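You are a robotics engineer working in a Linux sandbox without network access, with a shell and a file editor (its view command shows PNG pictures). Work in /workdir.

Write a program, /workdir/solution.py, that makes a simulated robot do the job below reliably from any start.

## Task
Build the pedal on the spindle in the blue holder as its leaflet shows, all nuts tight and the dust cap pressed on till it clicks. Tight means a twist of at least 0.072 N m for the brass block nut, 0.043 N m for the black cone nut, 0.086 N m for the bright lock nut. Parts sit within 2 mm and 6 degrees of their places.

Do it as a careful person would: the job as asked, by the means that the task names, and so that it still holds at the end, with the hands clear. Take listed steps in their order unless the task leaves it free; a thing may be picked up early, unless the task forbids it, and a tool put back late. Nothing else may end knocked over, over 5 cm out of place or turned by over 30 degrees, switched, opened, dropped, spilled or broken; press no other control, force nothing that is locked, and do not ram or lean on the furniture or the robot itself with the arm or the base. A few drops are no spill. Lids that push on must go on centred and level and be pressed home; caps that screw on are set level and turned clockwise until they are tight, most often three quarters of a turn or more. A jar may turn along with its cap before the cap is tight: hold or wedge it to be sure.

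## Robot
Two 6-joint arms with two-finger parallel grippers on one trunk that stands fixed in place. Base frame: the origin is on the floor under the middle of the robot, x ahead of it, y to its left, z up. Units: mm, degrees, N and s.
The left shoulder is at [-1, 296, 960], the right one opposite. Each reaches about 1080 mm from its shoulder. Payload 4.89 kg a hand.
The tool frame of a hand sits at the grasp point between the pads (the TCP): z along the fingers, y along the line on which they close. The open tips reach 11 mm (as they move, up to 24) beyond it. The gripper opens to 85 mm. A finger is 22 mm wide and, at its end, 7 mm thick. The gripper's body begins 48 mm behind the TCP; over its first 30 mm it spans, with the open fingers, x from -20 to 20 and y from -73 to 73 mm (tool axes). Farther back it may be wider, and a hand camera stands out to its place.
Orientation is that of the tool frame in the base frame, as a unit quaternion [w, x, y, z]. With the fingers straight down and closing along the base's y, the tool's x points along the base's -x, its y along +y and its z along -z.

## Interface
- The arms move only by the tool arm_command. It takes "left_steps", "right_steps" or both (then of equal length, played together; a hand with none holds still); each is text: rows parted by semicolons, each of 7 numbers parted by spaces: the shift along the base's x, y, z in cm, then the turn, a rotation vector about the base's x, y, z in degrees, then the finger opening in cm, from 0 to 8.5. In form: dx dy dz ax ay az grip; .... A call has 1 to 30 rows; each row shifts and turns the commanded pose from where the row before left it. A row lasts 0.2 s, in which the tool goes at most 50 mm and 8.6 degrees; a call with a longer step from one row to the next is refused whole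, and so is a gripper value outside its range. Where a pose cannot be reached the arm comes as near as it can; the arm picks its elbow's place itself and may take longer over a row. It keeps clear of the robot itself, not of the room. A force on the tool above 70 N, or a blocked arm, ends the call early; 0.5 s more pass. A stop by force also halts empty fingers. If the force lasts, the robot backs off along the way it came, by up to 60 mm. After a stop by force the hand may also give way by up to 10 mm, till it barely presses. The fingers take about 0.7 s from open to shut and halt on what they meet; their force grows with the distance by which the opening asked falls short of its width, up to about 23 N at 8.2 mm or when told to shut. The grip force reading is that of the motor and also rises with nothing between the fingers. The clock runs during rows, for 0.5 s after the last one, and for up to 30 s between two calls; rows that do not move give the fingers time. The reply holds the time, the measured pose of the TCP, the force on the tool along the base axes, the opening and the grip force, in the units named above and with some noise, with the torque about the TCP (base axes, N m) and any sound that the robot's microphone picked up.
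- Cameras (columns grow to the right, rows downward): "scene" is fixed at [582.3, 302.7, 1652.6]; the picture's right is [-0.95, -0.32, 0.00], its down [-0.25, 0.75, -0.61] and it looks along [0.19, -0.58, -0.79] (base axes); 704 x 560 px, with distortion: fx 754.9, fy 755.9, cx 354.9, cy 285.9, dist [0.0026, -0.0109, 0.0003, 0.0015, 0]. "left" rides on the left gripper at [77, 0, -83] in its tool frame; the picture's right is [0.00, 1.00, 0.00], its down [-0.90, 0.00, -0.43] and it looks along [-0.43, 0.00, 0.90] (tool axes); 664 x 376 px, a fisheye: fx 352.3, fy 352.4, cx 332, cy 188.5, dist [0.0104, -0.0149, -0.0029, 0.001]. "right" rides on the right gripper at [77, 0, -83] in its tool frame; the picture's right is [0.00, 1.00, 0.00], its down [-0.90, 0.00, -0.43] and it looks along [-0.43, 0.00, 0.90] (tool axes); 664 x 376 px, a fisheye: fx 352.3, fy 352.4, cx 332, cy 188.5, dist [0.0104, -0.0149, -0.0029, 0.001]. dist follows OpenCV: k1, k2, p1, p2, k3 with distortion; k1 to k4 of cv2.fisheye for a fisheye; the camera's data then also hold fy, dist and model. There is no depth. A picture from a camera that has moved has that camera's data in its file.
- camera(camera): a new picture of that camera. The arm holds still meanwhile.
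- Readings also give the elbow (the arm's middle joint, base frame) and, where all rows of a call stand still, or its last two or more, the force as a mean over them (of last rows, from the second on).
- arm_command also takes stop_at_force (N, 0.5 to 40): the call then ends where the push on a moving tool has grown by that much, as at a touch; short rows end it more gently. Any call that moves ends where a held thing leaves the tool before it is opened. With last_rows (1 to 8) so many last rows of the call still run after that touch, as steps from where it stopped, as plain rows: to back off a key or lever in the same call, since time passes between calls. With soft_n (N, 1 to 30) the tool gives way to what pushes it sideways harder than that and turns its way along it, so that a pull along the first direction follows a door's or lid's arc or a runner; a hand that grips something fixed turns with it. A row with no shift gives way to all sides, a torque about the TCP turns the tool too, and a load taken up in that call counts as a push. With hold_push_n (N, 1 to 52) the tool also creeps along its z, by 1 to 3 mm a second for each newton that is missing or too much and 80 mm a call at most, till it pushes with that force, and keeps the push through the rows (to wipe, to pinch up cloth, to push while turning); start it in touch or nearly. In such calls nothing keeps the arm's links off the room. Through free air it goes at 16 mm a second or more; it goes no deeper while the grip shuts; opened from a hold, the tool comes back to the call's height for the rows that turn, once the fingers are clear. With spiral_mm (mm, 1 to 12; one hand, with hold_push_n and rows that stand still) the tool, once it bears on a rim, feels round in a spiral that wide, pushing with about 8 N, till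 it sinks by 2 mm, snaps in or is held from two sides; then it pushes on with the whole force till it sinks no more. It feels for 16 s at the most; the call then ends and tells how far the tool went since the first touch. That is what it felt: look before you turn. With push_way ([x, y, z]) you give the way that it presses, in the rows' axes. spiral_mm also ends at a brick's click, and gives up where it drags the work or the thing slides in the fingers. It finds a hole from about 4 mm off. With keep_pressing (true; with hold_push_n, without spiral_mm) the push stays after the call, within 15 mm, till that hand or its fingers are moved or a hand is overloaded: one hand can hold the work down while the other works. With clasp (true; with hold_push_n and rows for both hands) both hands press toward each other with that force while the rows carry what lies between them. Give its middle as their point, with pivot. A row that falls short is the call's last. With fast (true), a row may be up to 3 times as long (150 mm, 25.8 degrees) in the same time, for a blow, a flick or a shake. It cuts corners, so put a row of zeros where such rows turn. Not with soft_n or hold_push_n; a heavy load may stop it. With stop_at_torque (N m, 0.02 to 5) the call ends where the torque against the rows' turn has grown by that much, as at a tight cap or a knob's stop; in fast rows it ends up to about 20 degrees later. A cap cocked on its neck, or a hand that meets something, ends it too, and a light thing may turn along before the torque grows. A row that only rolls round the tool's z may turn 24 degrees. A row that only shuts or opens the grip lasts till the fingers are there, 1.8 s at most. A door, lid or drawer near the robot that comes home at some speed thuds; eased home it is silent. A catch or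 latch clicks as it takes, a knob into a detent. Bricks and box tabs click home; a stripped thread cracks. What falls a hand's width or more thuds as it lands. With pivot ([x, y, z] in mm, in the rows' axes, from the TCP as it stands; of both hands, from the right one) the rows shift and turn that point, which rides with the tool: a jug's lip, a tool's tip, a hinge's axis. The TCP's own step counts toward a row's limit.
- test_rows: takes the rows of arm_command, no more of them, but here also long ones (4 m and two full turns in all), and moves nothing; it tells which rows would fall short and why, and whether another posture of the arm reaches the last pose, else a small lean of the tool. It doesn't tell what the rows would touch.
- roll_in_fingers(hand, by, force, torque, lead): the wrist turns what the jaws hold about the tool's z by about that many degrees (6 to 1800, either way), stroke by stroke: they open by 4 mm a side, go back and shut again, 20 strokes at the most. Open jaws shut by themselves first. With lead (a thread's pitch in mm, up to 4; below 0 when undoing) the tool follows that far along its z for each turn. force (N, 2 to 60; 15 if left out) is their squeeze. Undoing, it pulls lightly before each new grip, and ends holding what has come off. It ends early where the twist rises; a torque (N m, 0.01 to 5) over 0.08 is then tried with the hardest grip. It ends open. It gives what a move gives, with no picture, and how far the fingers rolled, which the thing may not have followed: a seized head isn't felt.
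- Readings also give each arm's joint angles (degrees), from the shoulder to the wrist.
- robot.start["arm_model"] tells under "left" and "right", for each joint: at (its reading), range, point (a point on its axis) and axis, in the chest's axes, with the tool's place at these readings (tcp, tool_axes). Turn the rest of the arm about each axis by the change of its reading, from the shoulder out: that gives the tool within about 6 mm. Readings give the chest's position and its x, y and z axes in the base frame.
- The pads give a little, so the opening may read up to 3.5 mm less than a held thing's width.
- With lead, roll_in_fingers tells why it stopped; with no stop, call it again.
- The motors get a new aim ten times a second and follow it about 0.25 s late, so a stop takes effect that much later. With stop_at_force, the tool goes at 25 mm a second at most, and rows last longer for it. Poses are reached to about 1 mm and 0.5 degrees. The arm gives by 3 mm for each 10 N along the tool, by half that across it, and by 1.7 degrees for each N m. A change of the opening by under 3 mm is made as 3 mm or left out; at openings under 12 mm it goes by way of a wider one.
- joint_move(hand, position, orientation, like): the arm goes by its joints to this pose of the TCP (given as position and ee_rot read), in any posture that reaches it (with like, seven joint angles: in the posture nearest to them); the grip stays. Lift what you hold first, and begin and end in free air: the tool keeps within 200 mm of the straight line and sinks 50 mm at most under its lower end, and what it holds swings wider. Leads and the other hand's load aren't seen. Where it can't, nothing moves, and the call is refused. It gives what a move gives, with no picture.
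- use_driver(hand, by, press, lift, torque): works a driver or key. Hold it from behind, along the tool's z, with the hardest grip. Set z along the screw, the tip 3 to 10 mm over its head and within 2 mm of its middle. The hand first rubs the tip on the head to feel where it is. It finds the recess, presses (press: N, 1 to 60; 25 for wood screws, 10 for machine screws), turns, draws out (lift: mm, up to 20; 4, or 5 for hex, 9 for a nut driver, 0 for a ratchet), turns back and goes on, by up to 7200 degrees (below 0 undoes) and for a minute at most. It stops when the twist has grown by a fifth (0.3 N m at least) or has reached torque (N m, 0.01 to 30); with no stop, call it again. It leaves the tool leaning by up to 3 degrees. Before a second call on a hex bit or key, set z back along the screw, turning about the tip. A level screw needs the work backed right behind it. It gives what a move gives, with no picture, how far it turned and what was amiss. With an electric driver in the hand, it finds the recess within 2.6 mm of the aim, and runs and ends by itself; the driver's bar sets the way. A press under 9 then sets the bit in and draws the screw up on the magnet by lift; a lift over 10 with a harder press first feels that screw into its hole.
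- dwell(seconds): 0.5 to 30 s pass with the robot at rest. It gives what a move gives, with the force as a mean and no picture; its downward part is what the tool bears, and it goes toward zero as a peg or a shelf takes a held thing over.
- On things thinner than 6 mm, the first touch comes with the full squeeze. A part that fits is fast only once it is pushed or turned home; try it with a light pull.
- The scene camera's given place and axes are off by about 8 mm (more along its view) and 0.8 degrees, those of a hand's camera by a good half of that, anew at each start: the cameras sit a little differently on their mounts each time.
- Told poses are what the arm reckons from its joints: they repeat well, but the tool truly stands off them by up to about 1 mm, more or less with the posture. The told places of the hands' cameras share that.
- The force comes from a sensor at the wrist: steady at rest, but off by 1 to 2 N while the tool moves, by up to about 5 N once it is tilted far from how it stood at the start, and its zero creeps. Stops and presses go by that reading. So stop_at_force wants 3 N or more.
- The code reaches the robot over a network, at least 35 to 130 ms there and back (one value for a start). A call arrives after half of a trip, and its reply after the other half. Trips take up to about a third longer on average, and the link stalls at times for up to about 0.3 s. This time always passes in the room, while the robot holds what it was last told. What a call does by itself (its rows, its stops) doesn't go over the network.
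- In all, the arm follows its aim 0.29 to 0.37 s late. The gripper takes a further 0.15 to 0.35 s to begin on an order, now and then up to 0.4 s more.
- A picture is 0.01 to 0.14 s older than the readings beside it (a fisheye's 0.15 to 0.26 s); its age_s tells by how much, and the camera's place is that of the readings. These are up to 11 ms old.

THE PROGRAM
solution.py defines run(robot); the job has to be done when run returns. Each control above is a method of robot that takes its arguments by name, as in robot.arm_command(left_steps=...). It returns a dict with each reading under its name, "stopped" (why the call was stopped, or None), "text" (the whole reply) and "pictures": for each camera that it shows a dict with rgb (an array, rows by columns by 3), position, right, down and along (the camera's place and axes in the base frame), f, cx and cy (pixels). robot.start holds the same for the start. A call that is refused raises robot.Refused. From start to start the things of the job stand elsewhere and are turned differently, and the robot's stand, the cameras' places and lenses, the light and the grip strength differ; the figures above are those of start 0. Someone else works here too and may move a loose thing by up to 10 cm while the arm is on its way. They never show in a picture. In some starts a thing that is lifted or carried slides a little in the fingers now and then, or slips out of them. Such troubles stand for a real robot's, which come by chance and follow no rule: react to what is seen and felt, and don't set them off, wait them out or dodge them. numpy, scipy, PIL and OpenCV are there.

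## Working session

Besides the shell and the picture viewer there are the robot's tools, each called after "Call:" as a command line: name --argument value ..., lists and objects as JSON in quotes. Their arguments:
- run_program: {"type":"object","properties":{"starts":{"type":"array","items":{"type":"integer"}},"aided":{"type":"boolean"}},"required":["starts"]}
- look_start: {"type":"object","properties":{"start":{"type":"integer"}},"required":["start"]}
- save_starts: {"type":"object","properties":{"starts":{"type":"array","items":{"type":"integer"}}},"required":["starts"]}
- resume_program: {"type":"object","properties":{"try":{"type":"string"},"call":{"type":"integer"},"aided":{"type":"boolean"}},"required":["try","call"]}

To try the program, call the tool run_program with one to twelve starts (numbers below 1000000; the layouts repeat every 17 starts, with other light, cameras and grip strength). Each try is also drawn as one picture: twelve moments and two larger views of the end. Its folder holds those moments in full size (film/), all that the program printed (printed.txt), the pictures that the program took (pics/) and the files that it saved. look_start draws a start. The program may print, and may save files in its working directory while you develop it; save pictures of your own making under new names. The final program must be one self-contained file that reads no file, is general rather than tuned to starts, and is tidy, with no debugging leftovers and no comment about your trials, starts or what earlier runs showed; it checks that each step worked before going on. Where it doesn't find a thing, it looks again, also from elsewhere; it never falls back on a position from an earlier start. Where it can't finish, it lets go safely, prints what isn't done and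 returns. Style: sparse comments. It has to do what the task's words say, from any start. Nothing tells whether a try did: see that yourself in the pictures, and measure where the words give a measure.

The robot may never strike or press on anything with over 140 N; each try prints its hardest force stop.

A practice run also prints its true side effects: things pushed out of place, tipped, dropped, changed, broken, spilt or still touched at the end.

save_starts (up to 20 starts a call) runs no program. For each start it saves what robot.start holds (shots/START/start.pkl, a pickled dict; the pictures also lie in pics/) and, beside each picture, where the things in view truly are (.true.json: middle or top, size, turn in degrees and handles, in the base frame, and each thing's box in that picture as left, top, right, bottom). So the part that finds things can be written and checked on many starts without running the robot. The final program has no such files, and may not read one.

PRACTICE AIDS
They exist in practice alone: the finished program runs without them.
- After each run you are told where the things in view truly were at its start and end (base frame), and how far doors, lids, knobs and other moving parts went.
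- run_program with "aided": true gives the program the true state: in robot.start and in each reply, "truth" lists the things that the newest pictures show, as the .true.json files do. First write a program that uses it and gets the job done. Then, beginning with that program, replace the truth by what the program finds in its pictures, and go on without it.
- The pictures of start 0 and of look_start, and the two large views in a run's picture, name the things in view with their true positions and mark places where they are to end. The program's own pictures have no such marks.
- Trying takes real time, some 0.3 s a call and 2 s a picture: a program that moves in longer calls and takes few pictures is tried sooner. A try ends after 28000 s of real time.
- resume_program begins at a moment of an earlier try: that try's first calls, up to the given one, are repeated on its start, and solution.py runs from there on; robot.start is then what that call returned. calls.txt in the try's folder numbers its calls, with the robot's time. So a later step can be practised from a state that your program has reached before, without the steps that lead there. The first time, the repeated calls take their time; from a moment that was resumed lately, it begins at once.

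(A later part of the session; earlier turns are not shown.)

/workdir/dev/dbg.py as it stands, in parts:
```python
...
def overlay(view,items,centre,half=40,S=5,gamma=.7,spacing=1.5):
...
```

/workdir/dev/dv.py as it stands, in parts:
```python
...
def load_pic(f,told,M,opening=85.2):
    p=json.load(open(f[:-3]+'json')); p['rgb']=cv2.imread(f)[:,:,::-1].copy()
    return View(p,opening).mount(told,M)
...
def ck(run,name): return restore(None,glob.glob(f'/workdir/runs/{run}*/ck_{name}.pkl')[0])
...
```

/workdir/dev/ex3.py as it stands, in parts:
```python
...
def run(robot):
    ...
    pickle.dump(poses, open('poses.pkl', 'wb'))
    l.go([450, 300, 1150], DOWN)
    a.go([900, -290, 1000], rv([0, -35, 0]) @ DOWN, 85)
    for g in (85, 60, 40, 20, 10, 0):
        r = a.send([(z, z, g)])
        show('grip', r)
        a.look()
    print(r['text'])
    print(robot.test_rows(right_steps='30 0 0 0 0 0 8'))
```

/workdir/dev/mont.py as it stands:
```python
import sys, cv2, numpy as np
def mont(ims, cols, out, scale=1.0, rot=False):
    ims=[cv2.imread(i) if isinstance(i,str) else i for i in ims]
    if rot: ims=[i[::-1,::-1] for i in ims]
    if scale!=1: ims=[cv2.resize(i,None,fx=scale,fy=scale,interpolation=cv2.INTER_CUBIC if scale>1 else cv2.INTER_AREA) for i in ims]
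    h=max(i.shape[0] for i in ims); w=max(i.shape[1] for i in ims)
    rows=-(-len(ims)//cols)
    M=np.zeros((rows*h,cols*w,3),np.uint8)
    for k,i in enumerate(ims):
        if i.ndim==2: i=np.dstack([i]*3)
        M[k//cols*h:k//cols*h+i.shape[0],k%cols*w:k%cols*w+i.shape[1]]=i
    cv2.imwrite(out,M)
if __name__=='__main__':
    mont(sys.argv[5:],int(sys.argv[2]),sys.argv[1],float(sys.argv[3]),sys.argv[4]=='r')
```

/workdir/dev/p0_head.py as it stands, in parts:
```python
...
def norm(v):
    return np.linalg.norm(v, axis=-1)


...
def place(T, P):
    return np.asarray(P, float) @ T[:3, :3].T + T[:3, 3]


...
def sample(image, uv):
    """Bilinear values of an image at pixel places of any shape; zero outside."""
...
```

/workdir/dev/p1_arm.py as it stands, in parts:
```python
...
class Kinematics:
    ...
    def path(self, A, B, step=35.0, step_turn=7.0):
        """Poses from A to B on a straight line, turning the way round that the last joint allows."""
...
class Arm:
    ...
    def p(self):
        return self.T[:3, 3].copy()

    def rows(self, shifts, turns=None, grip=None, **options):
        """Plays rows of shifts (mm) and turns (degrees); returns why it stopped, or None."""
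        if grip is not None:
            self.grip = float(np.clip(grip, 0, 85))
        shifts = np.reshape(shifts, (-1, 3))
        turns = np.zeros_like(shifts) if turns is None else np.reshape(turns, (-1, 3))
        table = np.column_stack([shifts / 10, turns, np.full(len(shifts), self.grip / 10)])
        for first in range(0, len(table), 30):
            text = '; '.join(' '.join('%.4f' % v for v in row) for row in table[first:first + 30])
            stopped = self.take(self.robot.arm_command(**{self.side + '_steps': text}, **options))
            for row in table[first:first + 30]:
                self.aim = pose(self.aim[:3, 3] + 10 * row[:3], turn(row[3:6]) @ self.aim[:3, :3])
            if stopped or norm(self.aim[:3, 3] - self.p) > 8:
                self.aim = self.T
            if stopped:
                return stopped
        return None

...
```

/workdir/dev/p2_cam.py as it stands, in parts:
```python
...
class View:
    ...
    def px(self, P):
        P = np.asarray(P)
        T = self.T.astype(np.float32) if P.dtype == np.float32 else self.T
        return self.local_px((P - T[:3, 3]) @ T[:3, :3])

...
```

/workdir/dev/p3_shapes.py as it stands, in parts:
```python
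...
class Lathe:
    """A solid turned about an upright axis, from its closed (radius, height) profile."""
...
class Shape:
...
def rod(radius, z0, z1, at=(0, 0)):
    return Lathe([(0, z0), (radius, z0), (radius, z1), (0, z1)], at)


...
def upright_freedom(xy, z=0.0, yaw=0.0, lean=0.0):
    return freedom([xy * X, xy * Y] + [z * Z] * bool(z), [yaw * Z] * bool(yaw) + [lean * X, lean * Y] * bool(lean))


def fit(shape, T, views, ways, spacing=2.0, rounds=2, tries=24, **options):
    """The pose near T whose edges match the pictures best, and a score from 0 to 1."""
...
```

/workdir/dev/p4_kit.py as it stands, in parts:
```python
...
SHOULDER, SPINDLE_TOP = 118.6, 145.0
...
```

```bash
cd /workdir && awk '$1>=985 && $1<=1002' runs/023_start0/log.txt | cut -c1-400 | sed 's/right_steps//; s/0\.0000/0/g; s/arm_command//'; grep -n "stroke\|twist\|nut " runs/022_start0/printed.txt | cut -c1-150 | head -60
```

```text
985 1553.5  {'': '1 rows 0 0 0 0 0 0 0.4000'} -> p [825.0, -264.5, 894.4] w 12.8 F [-0.73, 0.68, 0.28] M [-0.1, 0.01, -0.06] | None | {}
986 1555.9  {'': '11 rows 0 0 0 -0 -0 -21.8364 0.40', 'hold_push_n': 3, 'stop_at_torque': 0.05} -> p [824.8, -264.5, 893.9] w 12.8 F [-0.1, 0.2, 0.1] M [-0.02, -0.01, -0.13] | stopped in row 6 (right hand): the torque grew by the amount asked; the commanded pose is now the measured one | {'stopped in row 6 (right hand)': 'the torque grew by the amount
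987 1557.2  {'': '1 rows 0 0 0 0 0 0 1.8000'} -> p [824.8, -264.5, 893.8] w 18.4 F [-0.3, 0.37, 0.04] M [-0.08, -0.03, -0.06] | None | {}
988 1558.4  {'': '2 rows 0 0 0.8853 0 0 0 1.8000; '} -> p [824.8, -264.6, 911.9] w 18.4 F [-0.3, 0.2, -0.4] M [-0.05, -0.06, -0.06] | None | {}
989 1559.3  {'': '1 rows 0 0 0 0 0 0 2.0000'} -> p [824.7, -264.6, 911.7] w 18.4 F [-0.44, 0.43, -0.41] M [-0.06, -0.1, -0.06] | None | {}
990 1561.3  {'': '6 rows 0 0 0 0 0 19.9568 2.0000;'} -> p [824.6, -264.6, 911.7] w 18.4 F [-0.4, 0.0, -0.3] M [-0.04, -0.05, -0.05] | None | {}
991 1562.2  {'': '1 rows 0 0 0 0 0 0 2.0000'} -> p [824.6, -264.6, 911.8] w 18.4 F [-0.4, 0.19, -0.35] M [-0.06, -0.03, -0.06] | None | {}
993 1563.8  {'': '3 rows -0.0033 0.0116 -0.3709 0.0626 -0.1033 0.4345 2.000', 'stop_at_force': 5} -> p [824.8, -264.3, 900.2] w 18.4 F [-0.3, 0.2, 0.0] M [-0.06, -0.03, -0.07] | None | {}
994 1565.3  {'': '4 rows -0.0075 0.0012 -0.1631 -0.0029 0.0404 -0.0810 2.00', 'stop_at_force': 4} -> p [824.8, -264.6, 894.3] w 18.4 F [-0.1, 0.1, 0.2] M [-0.04, 0.01, -0.06] | None | {}
995 1566.5  {'': '2 rows 0 0 0 0 0 0 2.0000; '} -> p [824.8, -264.6, 894.4] w 18.4 F [-0.19, 0.17, 0.29] M [-0.06, -0.01, -0.05] | None | {}
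996 1567.8  {'': '1 rows 0 0 0 0 0 0 0.4000'} -> p [824.7, -264.6, 894.4] w 13.3 F [-0.36, 0.21, 0.31] M [-0.07, 0.0, -0.08] | None | {}
997 1568.8  {'': '1 rows 0 0 0 -0 -0 -2.5000 0.400'} -> p [824.7, -264.6, 894.4] w 12.8 F [-0.7, 0.2, 0.1] M [-0.08, -0.08, 0.01] | None | {}
998 1569.9  {'': '2 rows 0 0 0 0 0 0 0.4000; '} -> p [824.7, -264.6, 894.4] w 12.8 F [-0.56, 0.35, 0.13] M [-0.08, -0.05, -0.05] | None | {}
999 1570.8  {'': '1 rows 0 0 0 -0 -0 -2.5000 0.400'} -> p [824.8, -264.6, 894.4] w 12.8 F [0.3, 0.1, 0.2] M [-0.07, 0.06, 0.02] | None | {}
1000 1572.0  {'': '2 rows 0 0 0 0 0 0 0.4000; '} -> p [824.7, -264.6, 894.4] w 13.3 F [0.07, 0.04, 0.2] M [-0.07, 0.01, 0.01] | None | {}
1001 1572.9  {'': '1 rows 0 0 0 -0 -0 -2.5000 0.400'} -> p [824.8, -264.6, 894.4] w 13.3 F [0.0, 0.2, 0.1] M [-0.05, 0.01, 0.02] | None | {}
1002 1574.1  {'': '2 rows 0 0 0 0 0 0 0.4000; '} -> p [824.8, -264.6, 894.4] w 13.3 F [0.05, 0.19, 0.13] M [-0.07, 0.01, 0.02] | None | {}
1:brass nut plan (0.0, -35, (0.0, 21, array([0., 0., 1.])), 0.0, 0.0)
2:  pre brass nut [-1.16 -1.3   0.  ] 0.61 pitch -35 yaw 86.0 21 [0. 0. 1.]
15:  stroke 0 fit [-0.15 -0.45] 0.8 0.67 True z 129.4 w 11.2 F [-0.52  0.2   0.07] [-0.8  0.3  3.1] dz -0.8 turned 300 False M -0.02 -0.01
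16:  stroke 1 fit [-0.42  0.03] 1.6 0.71 True z 128.6 w 11.2 F [-0.6   0.1  -0.05] [-0.8 -0.2  2.6] dz -1.1 turned 300 False M -0.03 -0.02
17:  stroke 2 fit [-0.03  0.05] -0.7 0.69 True z 127.7 w 11.2 F [-0.61  0.18  0.25] [-0.4  0.1  2.9] dz -0.9 turned 300 False M -0.02 -0.02
18:  stroke 3 fit [-0.16  0.1 ] 0.3 0.67 True z 126.9 w 11.2 F [-0.44  0.12  0.25] [0.  0.  2.7] dz -1.0 turned 300 False M -0.04 -0.04
19:  stroke 4 fit [ 0.15 -0.1 ] 0.5 0.66 True z 126.0 w 10.9 F [-0.25  0.16  0.5 ] [-0.1 -0.2  2.8] dz -0.8 turned 300 False M -0.04 0.0
20:  stroke 5 fit [-0.01  0.28] 0.8 0.66 True z 125.2 w 10.9 F [-0.28 -0.09  0.12] [-0.3 -0.2  2.9] dz -1.0 turned 300 False M -0.02 -0.02
21:  stroke 6 fit [-0.21 -0.33] 0.7 0.64 True z 124.4 w 11.2 F [-0.26  0.12  0.04] [-0.5  0.8  2.1] dz -1.9 turned 300 False M -0.02 -0.01
22:  stroke 7 fit [-0.23  0.08] 0.2 0.66 True z 123.5 w 10.9 F [-0.47  0.07  0.04] [0.  0.1 1. ] dz -1.4 turned 73 True M -0.02 -0.07
23:  twist [0.06, 0.02, 0.1, 0.12, 0.11, 0.11, 0.1] 11.6 chest axes: [[1.0, 0.0, 0.0], [0.0, 1.0, 0.0], [0.0, 0.0, 1.0]]
25:brass nut plan (0.0, -35, (0.0, 21, array([0., 0., 1.])), 0.0, 0.0)
26:  pre brass nut [-0.87 -1.49  0.  ] 0.51 pitch -35 yaw 86.0 21 [0. 0. 1.]
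33:  stroke 0 fit [ 0.02 -0.48] -1.0 0.69 True z 129.4 w 10.9 F [-0.19  0.47 -0.09] [-0.6  0.1  2.5] dz -0.9 turned 300 False M -0.03 -0.03
34:  stroke 1 fit [0.05 0.19] -2.8 0.6 True z 128.6 w 11.2 F [0.08 0.56 0.21] [-1.1 -0.2  2.6] dz -1.0 turned 300 False M -0.04 -0.04
35:  stroke 2 fit [ 0.49 -0.42] 0.1 0.64 True z 127.8 w 10.9 F [-0.21  0.34  0.05] [-0.3  0.1  0.4] dz -0.9 turned 228 True M -0.05 -0.03
36:  twist [0.02, 0.04, 0.02, 0.04, 0.02, -0.01, 0.0] 10.9 chest axes: [[1.0, 0.0, 0.0], [0.0, 1.0, 0.0], [0.0, 0.0, 1.0]]
37:  stroke 3 fit [-0.04  0.31] -6.3 0.48 True z 127.1 w 11.2 F [-0.25 -0.18  0.29] [-0.2  0.6  1. ] dz -0.9 turned 238 True M -0.03 -0.05
38:  twist [0.0, 0.0, -0.01, 0.0, -0.01, 0.0, 0.0] 11.2 chest axes: [[1.0, 0.0, 0.0], [0.0, 1.0, 0.0], [0.0, 0.0, 1.0]]
39:  stroke 4 fit [-0.38 -0.41] -16.6 0.69 True z 126.5 w 10.9 F [-0.44  0.01 -0.38] [0.8 2.8 2.4] dz -0.8 turned 300 False M -0.02 -0.03
40:  stroke 5 fit [-0.11 -0.28] 0.5 0.7 True z 125.7 w 10.9 F [-0.15  0.55 -0.03] [-0.4  0.3  2.9] dz -1.2 turned 300 False M -0.03 -0.03
41:  stroke 6 fit [-0.04  0.37] -1.5 0.63 True z 124.8 w 11.2 F [ 0.03  0.35 -0.18] [-0.5  0.1 -0.4] dz -0.4 turned 63 True M -0.04 -0.08
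42:  twist [-0.01, 0.01, 0.01, 0.01, 0.01, 0.0, 0.0] 11.2 chest axes: [[1.0, 0.0, 0.0], [0.0, 1.0, 0.0], [0.0, 0.0, 1.0]]
43:  stroke 7 fit [ 0.58 -0.15] -14.3 0.64 True z 124.6 w 11.2 F [-0.34  0.47 -0.06] [0.8 2.1 2.7] dz -0.7 turned 290 False M -0.03 -0.03
44:  stroke 8 fit [-0.   -0.17] 0.6 0.67 True z 123.8 w 11.2 F [-0.06  0.31 -0.15] [-0.5  0.4 -0.2] dz -0.9 turned 99 True M -0.03 -0.07
45:  twist [0.03, 0.01, 0.02, 0.06, 0.06, 0.08, 0.1] 11.2 chest axes: [[1.0, 0.0, 0.0], [0.0, 1.0, 0.0], [0.0, 0.0, 1.0]]
```

```bash
cd /workdir && ls runs/024_start0/pics runs/024_start0/ov*; tail -12 dev/dv.py; python - <<'E'
import cv2,numpy as np,sys
sys.path.insert(0,'/workdir/dev')
from mont import mont
a=cv2.imread('/workdir/runs/024_start0/ov_002.png')
b=cv2.imread('/workdir/runs/023_start0/ov_017.png')
c=cv2.imread('/workdir/runs/024_start0/ov_004.png')
ims=[cv2.resize(i,None,fx=4,fy=4,interpolation=cv2.INTER_CUBIC) for i in (a[215:345,125:255],b[215:345,125:255],c[115:245,115:245],a[50:180,115:245])]
mont(ims,2,'/workdir/pics/m.png')
E
```

```text
runs/024_start0/ov_001.png
runs/024_start0/ov_002.png
runs/024_start0/ov_003.png
runs/024_start0/ov_004.png
runs/024_start0/ov_005.png
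runs/024_start0/ov_006.png
runs/024_start0/ov_007.png
runs/024_start0/ov_008.png
runs/024_start0/ov_009.png

runs/024_start0/pics:
1110_right.json
1110_right.png
1121_right.json
1121_right.png
1128_right.json
1128_right.png
1135_right.json
1135_right.png
1142_right.json
1142_right.png
1150_right.json
1150_right.png
1158_right.json
1158_right.png
1166_right.json
1166_right.png
1173_right.json
1173_right.png
def known_of(s):
    site,B=pickle.load(open(f'/workdir/dev/cache/site{s}.pkl','rb'))
    K=[(HOLDER,site@pose(R=rz(90)))]
    for (st,parts),T in zip(BOARDS,B): K+=[(BOARD,T),(st,T)]+[(sh,T@at) for _,sh,at in parts]
    return site,K
def ck(run,name): return restore(None,glob.glob(f'/workdir/runs/{run}*/ck_{name}.pkl')[0])
def pic(run,n,w,opening=None):
    d=glob.glob(f'/workdir/runs/{run}*')[0]
    if opening is None:
        opening=[float(l.split(' w ')[1].split()[0]) for l in open(d+'/log.txt') if int(l.split()[0])<n][-1]
    v=load_pic(f'{d}/pics/{n:03d}_right.png',w.told_mount,w.mount,opening); v.colour-=w.cast; return v
def picnums(run): return [int(os.path.basename(f)[:3]) for f in sorted(glob.glob(f'/workdir/runs/{run}*/pics/*_right.png'))]
```

View /workdir/pics/m.png

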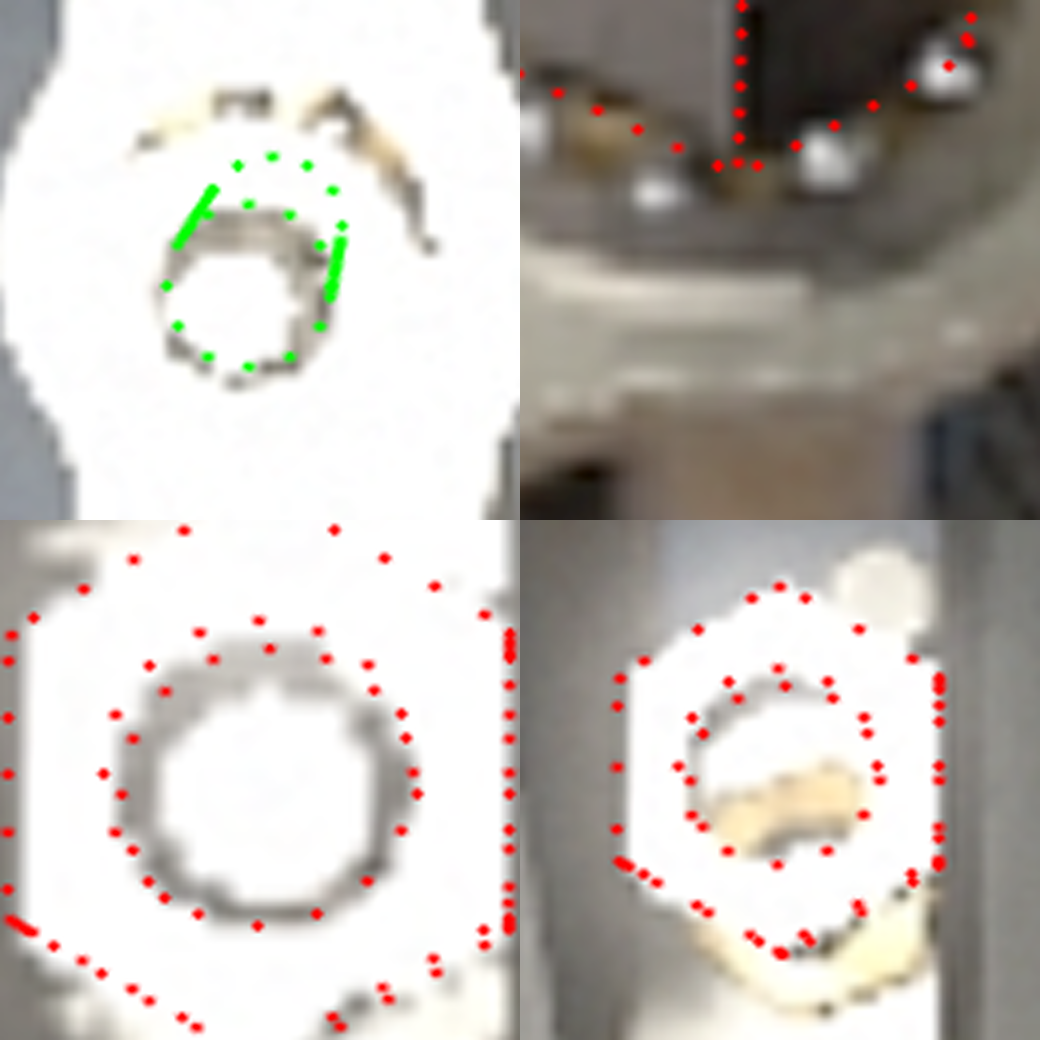

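```bash
cd /workdir/dev && cat > t_tip.py <<'E'
from dv import *
w=ck('023','washer'); H=w.world.holder
print(H[:3,3])
files=[]
for run in ('013','022','023','024'):
    for f in sorted(glob.glob(f'/workdir/runs/{run}*/pics/*_right.png')):
        v=load_pic(f,w.told_mount,w.mount,14)
        tip=place(H,[0,0,146]); d=v.eye-tip
        if 135<d[2]<165 and 15<norm(d[:2])<45 and abs(v.tool[2,2])<.9: files.append((f,v))
ims=[]
for f,v in files:
    out=[]
    for sh in (Shape(rod(3.5,SHOULDER,145)),Shape(Lathe([(0,139),(3.5,139),(3.5,145),(2.6,146),(0,146)])),Shape(rod(2.6,145.9,146))):
        T,s=fit(sh,H,[v],upright_freedom(.7),.7,rounds=1); out.append(((T-H)[:2,3],round(s,2)))
    print(f[14:],out)
    ims.append(overlay(v,[(sh,T)],place(H,[0,0,146]),22,7,spacing=1.2))
mont(ims,5,'/workdir/pics/m.png')
E
python t_tip.py
```

```text
[ 824.62 -264.2   739.66]
013_start0/pics/105_right.png [(array([0.69, 0.31]), 0.66), (array([ 0.23, -0.2 ]), 0.39), (array([-0.09, -0.22]), 0.82)]
022_start0/pics/640_right.png [(array([0.34, 0.34]), 0.61), (array([ 0.01, -0.24]), 0.48), (array([-0.09, -0.3 ]), 0.91)]
022_start0/pics/844_right.png [(array([-0.07, -1.4 ]), 0.48), (array([ 0.08, -0.3 ]), 0.5), (array([ 0.01, -0.33]), 0.81)]
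023_start0/pics/1089_right.png [(array([0.23, 0.97]), 0.57), (array([-0.58,  0.17]), 0.5), (array([ 0.1 , -0.32]), 0.74)]
023_start0/pics/1119_right.png [(array([0.46, 0.62]), 0.61), (array([-0.37, -0.13]), 0.64), (array([ 0.1 , -0.18]), 0.73)]
023_start0/pics/844_right.png [(array([ 0.81, -0.58]), 0.41), (array([-0.8 ,  0.09]), 0.49), (array([-0.22, -0.22]), 0.78)]
023_start0/pics/875_right.png [(array([0.47, 0.54]), 0.51), (array([ 0.19, -0.36]), 0.55), (array([ 0.13, -0.26]), 0.74)]
023_start0/pics/903_right.png [(array([-0.  ,  0.99]), 0.74), (array([0.01, 1.  ]), 0.57), (array([-0.02, -0.27]), 0.76)]
024_start0/pics/1121_right.png [(array([0.53, 0.55]), 0.53), (array([-0.1 , -0.07]), 0.58), (array([ 0.1 , -0.31]), 0.76)]
```

View /workdir/pics/m.png

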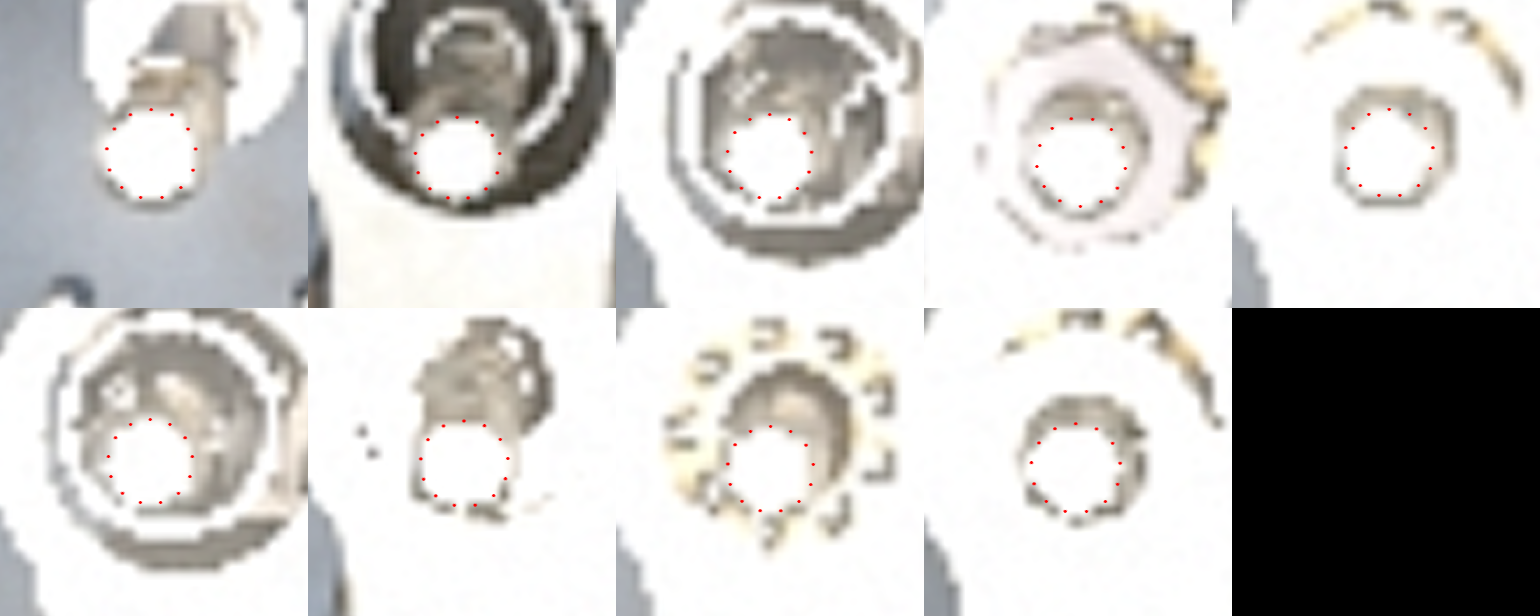

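```bash
cd /workdir/dev && cat > t_tip2.py <<'E'
from dv import *
w=ck('023','washer'); F=[p for p in w.world.parts if p.name=='frame'][0].T
print(F[:3,3]-w.world.holder[:3,3])
ims=[]
for run in ('017','022'):
    for f in sorted(glob.glob(f'/workdir/runs/{run}*/pics/*_right.png')):
        v=load_pic(f,w.told_mount,w.mount,26)
        if run=='022' and int(f.split('/')[-1].split('_')[0])<400: continue
        if run=='017' and int(f.split('/')[-1].split('_')[0])<250: continue
        for x in (-26,26):
            tip=place(F,[x,0,99.5]); d=v.tool[:3,3]-tip
            if 20<d[2]<130 and 20<norm(d[:2])<60 and sample(v.free,v.px(tip)[None])[0]>.9:
                out=[]
                for r in (1.5,1.8,2.1,2.5):
                    sh=Shape(rod(r,99.4,99.5,(x,0)))
                    T,s=fit(sh,F,[v],upright_freedom(.9),.7,rounds=1); out.append(((T-F)[:2,3].round(1).tolist(),round(s,2)))
                print(len(ims),f[14:],x,d.round(),out)
                ims.append(overlay(v,[(Shape(rod(1.8,99.4,99.5,(x,0))),F)],tip,18,6,spacing=1.2))
mont(ims[:28],7,'/workdir/pics/m.png')
E
python t_tip2.py | head -30
```

```text
[ 1.72  0.57 33.74]
0 017_start0/pics/334_right.png -26 [ -0. -24. 100.] [([-0.1, 0.3], 0.22), ([0.1, 0.2], 0.22), ([0.3, -0.1], 0.19), ([-0.2, -0.6], 0.17)]
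1 017_start0/pics/334_right.png 26 [  0.  28. 100.] [([-0.6, -0.7], 0.7), ([-0.1, 0.1], 0.57), ([0.3, -0.4], 0.63), ([0.6, -0.7], 0.46)]
2 017_start0/pics/407_right.png -26 [ -2.  28. 100.] [([-1.2, -0.6], 0.79), ([-1.3, -0.1], 0.57), ([-1.0, 0.3], 0.61), ([-0.1, -0.5], 0.47)]
3 017_start0/pics/444_right.png 26 [-0. 58. 43.] [([-0.6, -1.1], 0.58), ([-1.1, -1.1], 0.89), ([-1.1, -1.0], 0.86), ([-0.9, -0.2], 0.63)]
4 017_start0/pics/461_right.png 26 [-5. 37. 59.] [([-0.9, -0.7], 0.71), ([-1.0, -0.6], 0.7), ([-0.9, -0.1], 0.68), ([-1.1, 0.2], 0.4)]
5 017_start0/pics/464_right.png 26 [ 7. 36. 58.] [([-0.6, -0.7], 0.55), ([-0.3, 0.1], 0.41), ([-0.1, 0.2], 0.35), ([-1.8, -1.0], 0.38)]
6 022_start0/pics/462_right.png 26 [ 7. 36. 58.] [([-0.5, -0.6], 0.59), ([-0.3, 0.1], 0.45), ([-0.1, 0.3], 0.38), ([-1.8, -1.0], 0.37)]
7 022_start0/pics/478_right.png 26 [-1. 33. 49.] [([0.1, 1.5], 0.52), ([-0.5, -1.5], 0.53), ([-0.8, -2.0], 0.66), ([-0.1, 0.3], 0.53)]
8 022_start0/pics/505_right.png -26 [ -5. -40.  70.] [([-0.9, -0.3], 0.49), ([-0.6, -0.2], 0.43), ([-0.3, -0.2], 0.37), ([0.5, -0.4], 0.25)]
9 022_start0/pics/508_right.png -26 [  8. -42.  70.] [([-0.3, -0.7], 0.53), ([-0.5, -0.9], 0.51), ([-0.7, -1.2], 0.47), ([-1.3, -1.6], 0.48)]
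10 022_start0/pics/512_right.png -26 [ -2. -53.  42.] [([-0.3, 0.0], 0.38), ([-0.9, -0.2], 0.4), ([-0.8, -0.2], 0.37), ([-1.1, 0.5], 0.42)]
11 022_start0/pics/525_right.png -26 [ -1. -53.  42.] [([-0.4, -0.2], 0.33), ([-0.5, -0.1], 0.46), ([-0.3, -0.0], 0.38), ([-0.2, 0.6], 0.31)]
12 022_start0/pics/537_right.png -26 [ -1. -54.  42.] [([-0.3, -0.2], 0.47), ([-0.6, -0.3], 0.46), ([-1.1, -0.4], 0.48), ([-1.7, -0.1], 0.35)]
13 022_start0/pics/550_right.png -26 [ -1. -53.  41.] [([-0.6, -0.1], 0.46), ([-0.8, -0.2], 0.51), ([-1.2, -0.3], 0.45), ([-1.8, -0.2], 0.41)]
14 022_start0/pics/562_right.png -26 [ -2. -52.  42.] [([-0.9, -0.8], 0.43), ([-0.1, 0.2], 0.27), ([-0.3, 0.1], 0.31), ([-1.2, 0.1], 0.3)]
15 022_start0/pics/575_right.png -26 [ -2. -53.  43.] [([-0.9, -0.5], 0.63), ([-0.7, -0.0], 0.47), ([-0.5, 0.2], 0.46), ([-0.9, 0.7], 0.38)]
16 022_start0/pics/587_right.png -26 [ -1. -52.  42.] [([-0.5, 0.1], 0.47), ([-1.4, -0.5], 0.56), ([-0.9, -0.3], 0.54), ([-1.9, -0.0], 0.44)]
17 022_start0/pics/600_right.png -26 [ -2. -53.  42.] [([-0.9, -0.2], 0.46), ([-1.1, -0.3], 0.47), ([-0.4, 0.4], 0.26), ([-1.3, -1.2], 0.4)]
18 022_start0/pics/640_right.png -26 [-0. 32. 48.] [([-1.5, -0.9], 0.82), ([-1.5, -0.9], 0.75), ([-1.7, -1.6], 0.73), ([-0.7, -0.2], 0.69)]
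19 022_start0/pics/649_right.png 26 [ 0. 57. 23.] [([-1.9, -0.1], 0.84), ([-2.0, -0.1], 0.88), ([-0.8, 0.3], 0.46), ([-1.2, 0.6], 0.65)]
20 022_start0/pics/663_right.png 26 [-3. 53. 44.] [([-0.1, 0.6], 0.48), ([0.2, 0.1], 0.43), ([0.2, 1.4], 0.33), ([1.7, 0.7], 0.38)]
21 022_start0/pics/675_right.png 26 [-1. 53. 42.] [([1.2, -0.8], 0.39), ([0.7, -0.5], 0.35), ([1.0, 0.9], 0.42), ([0.4, 1.1], 0.37)]
22 022_start0/pics/688_right.png 26 [-1. 52. 42.] [([2.1, 0.7], 0.41), ([-0.9, -0.3], 0.5), ([-0.6, 0.5], 0.32), ([0.5, -0.9], 0.4)]
23 022_start0/pics/714_right.png 26 [-0. 53. 42.] [([1.1, -0.5], 0.25), ([-1.0, 0.5], 0.37), ([-0.4, -2.0], 0.32), ([-2.6, 0.1], 0.49)]
24 022_start0/pics/741_right.png 26 [-1. 53. 42.] [([0.0, 0.5], 0.33), ([-0.3, 0.4], 0.35), ([0.0, -2.2], 0.33), ([0.5, -2.1], 0.42)]
25 022_start0/pics/753_right.png 26 [-0. 51. 42.] [([-0.3, -0.0], 0.47), ([2.1, 0.1], 0.43), ([-1.2, 0.2], 0.4), ([-1.4, -0.5], 0.55)]
26 022_start0/pics/766_right.png 26 [-1. 52. 42.] [([1.7, 0.0], 0.41), ([1.4, 0.2], 0.47), ([1.1, 0.2], 0.44), ([0.6, 0.1], 0.35)]
27 022_start0/pics/792_right.png 26 [-1. 54. 42.] [([-0.5, 0.8], 0.48), ([-0.8, 0.8], 0.52), ([-1.1, 0.8], 0.48), ([-2.4, 0.3], 0.58)]
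28 022_start0/pics/805_right.png 26 [ 0. 52. 42.] [([-0.3, -0.6], 0.63), ([-0.3, 0.5], 0.4), ([-1.1, -0.7], 0.4), ([0.9, 0.1], 0.44)]
```

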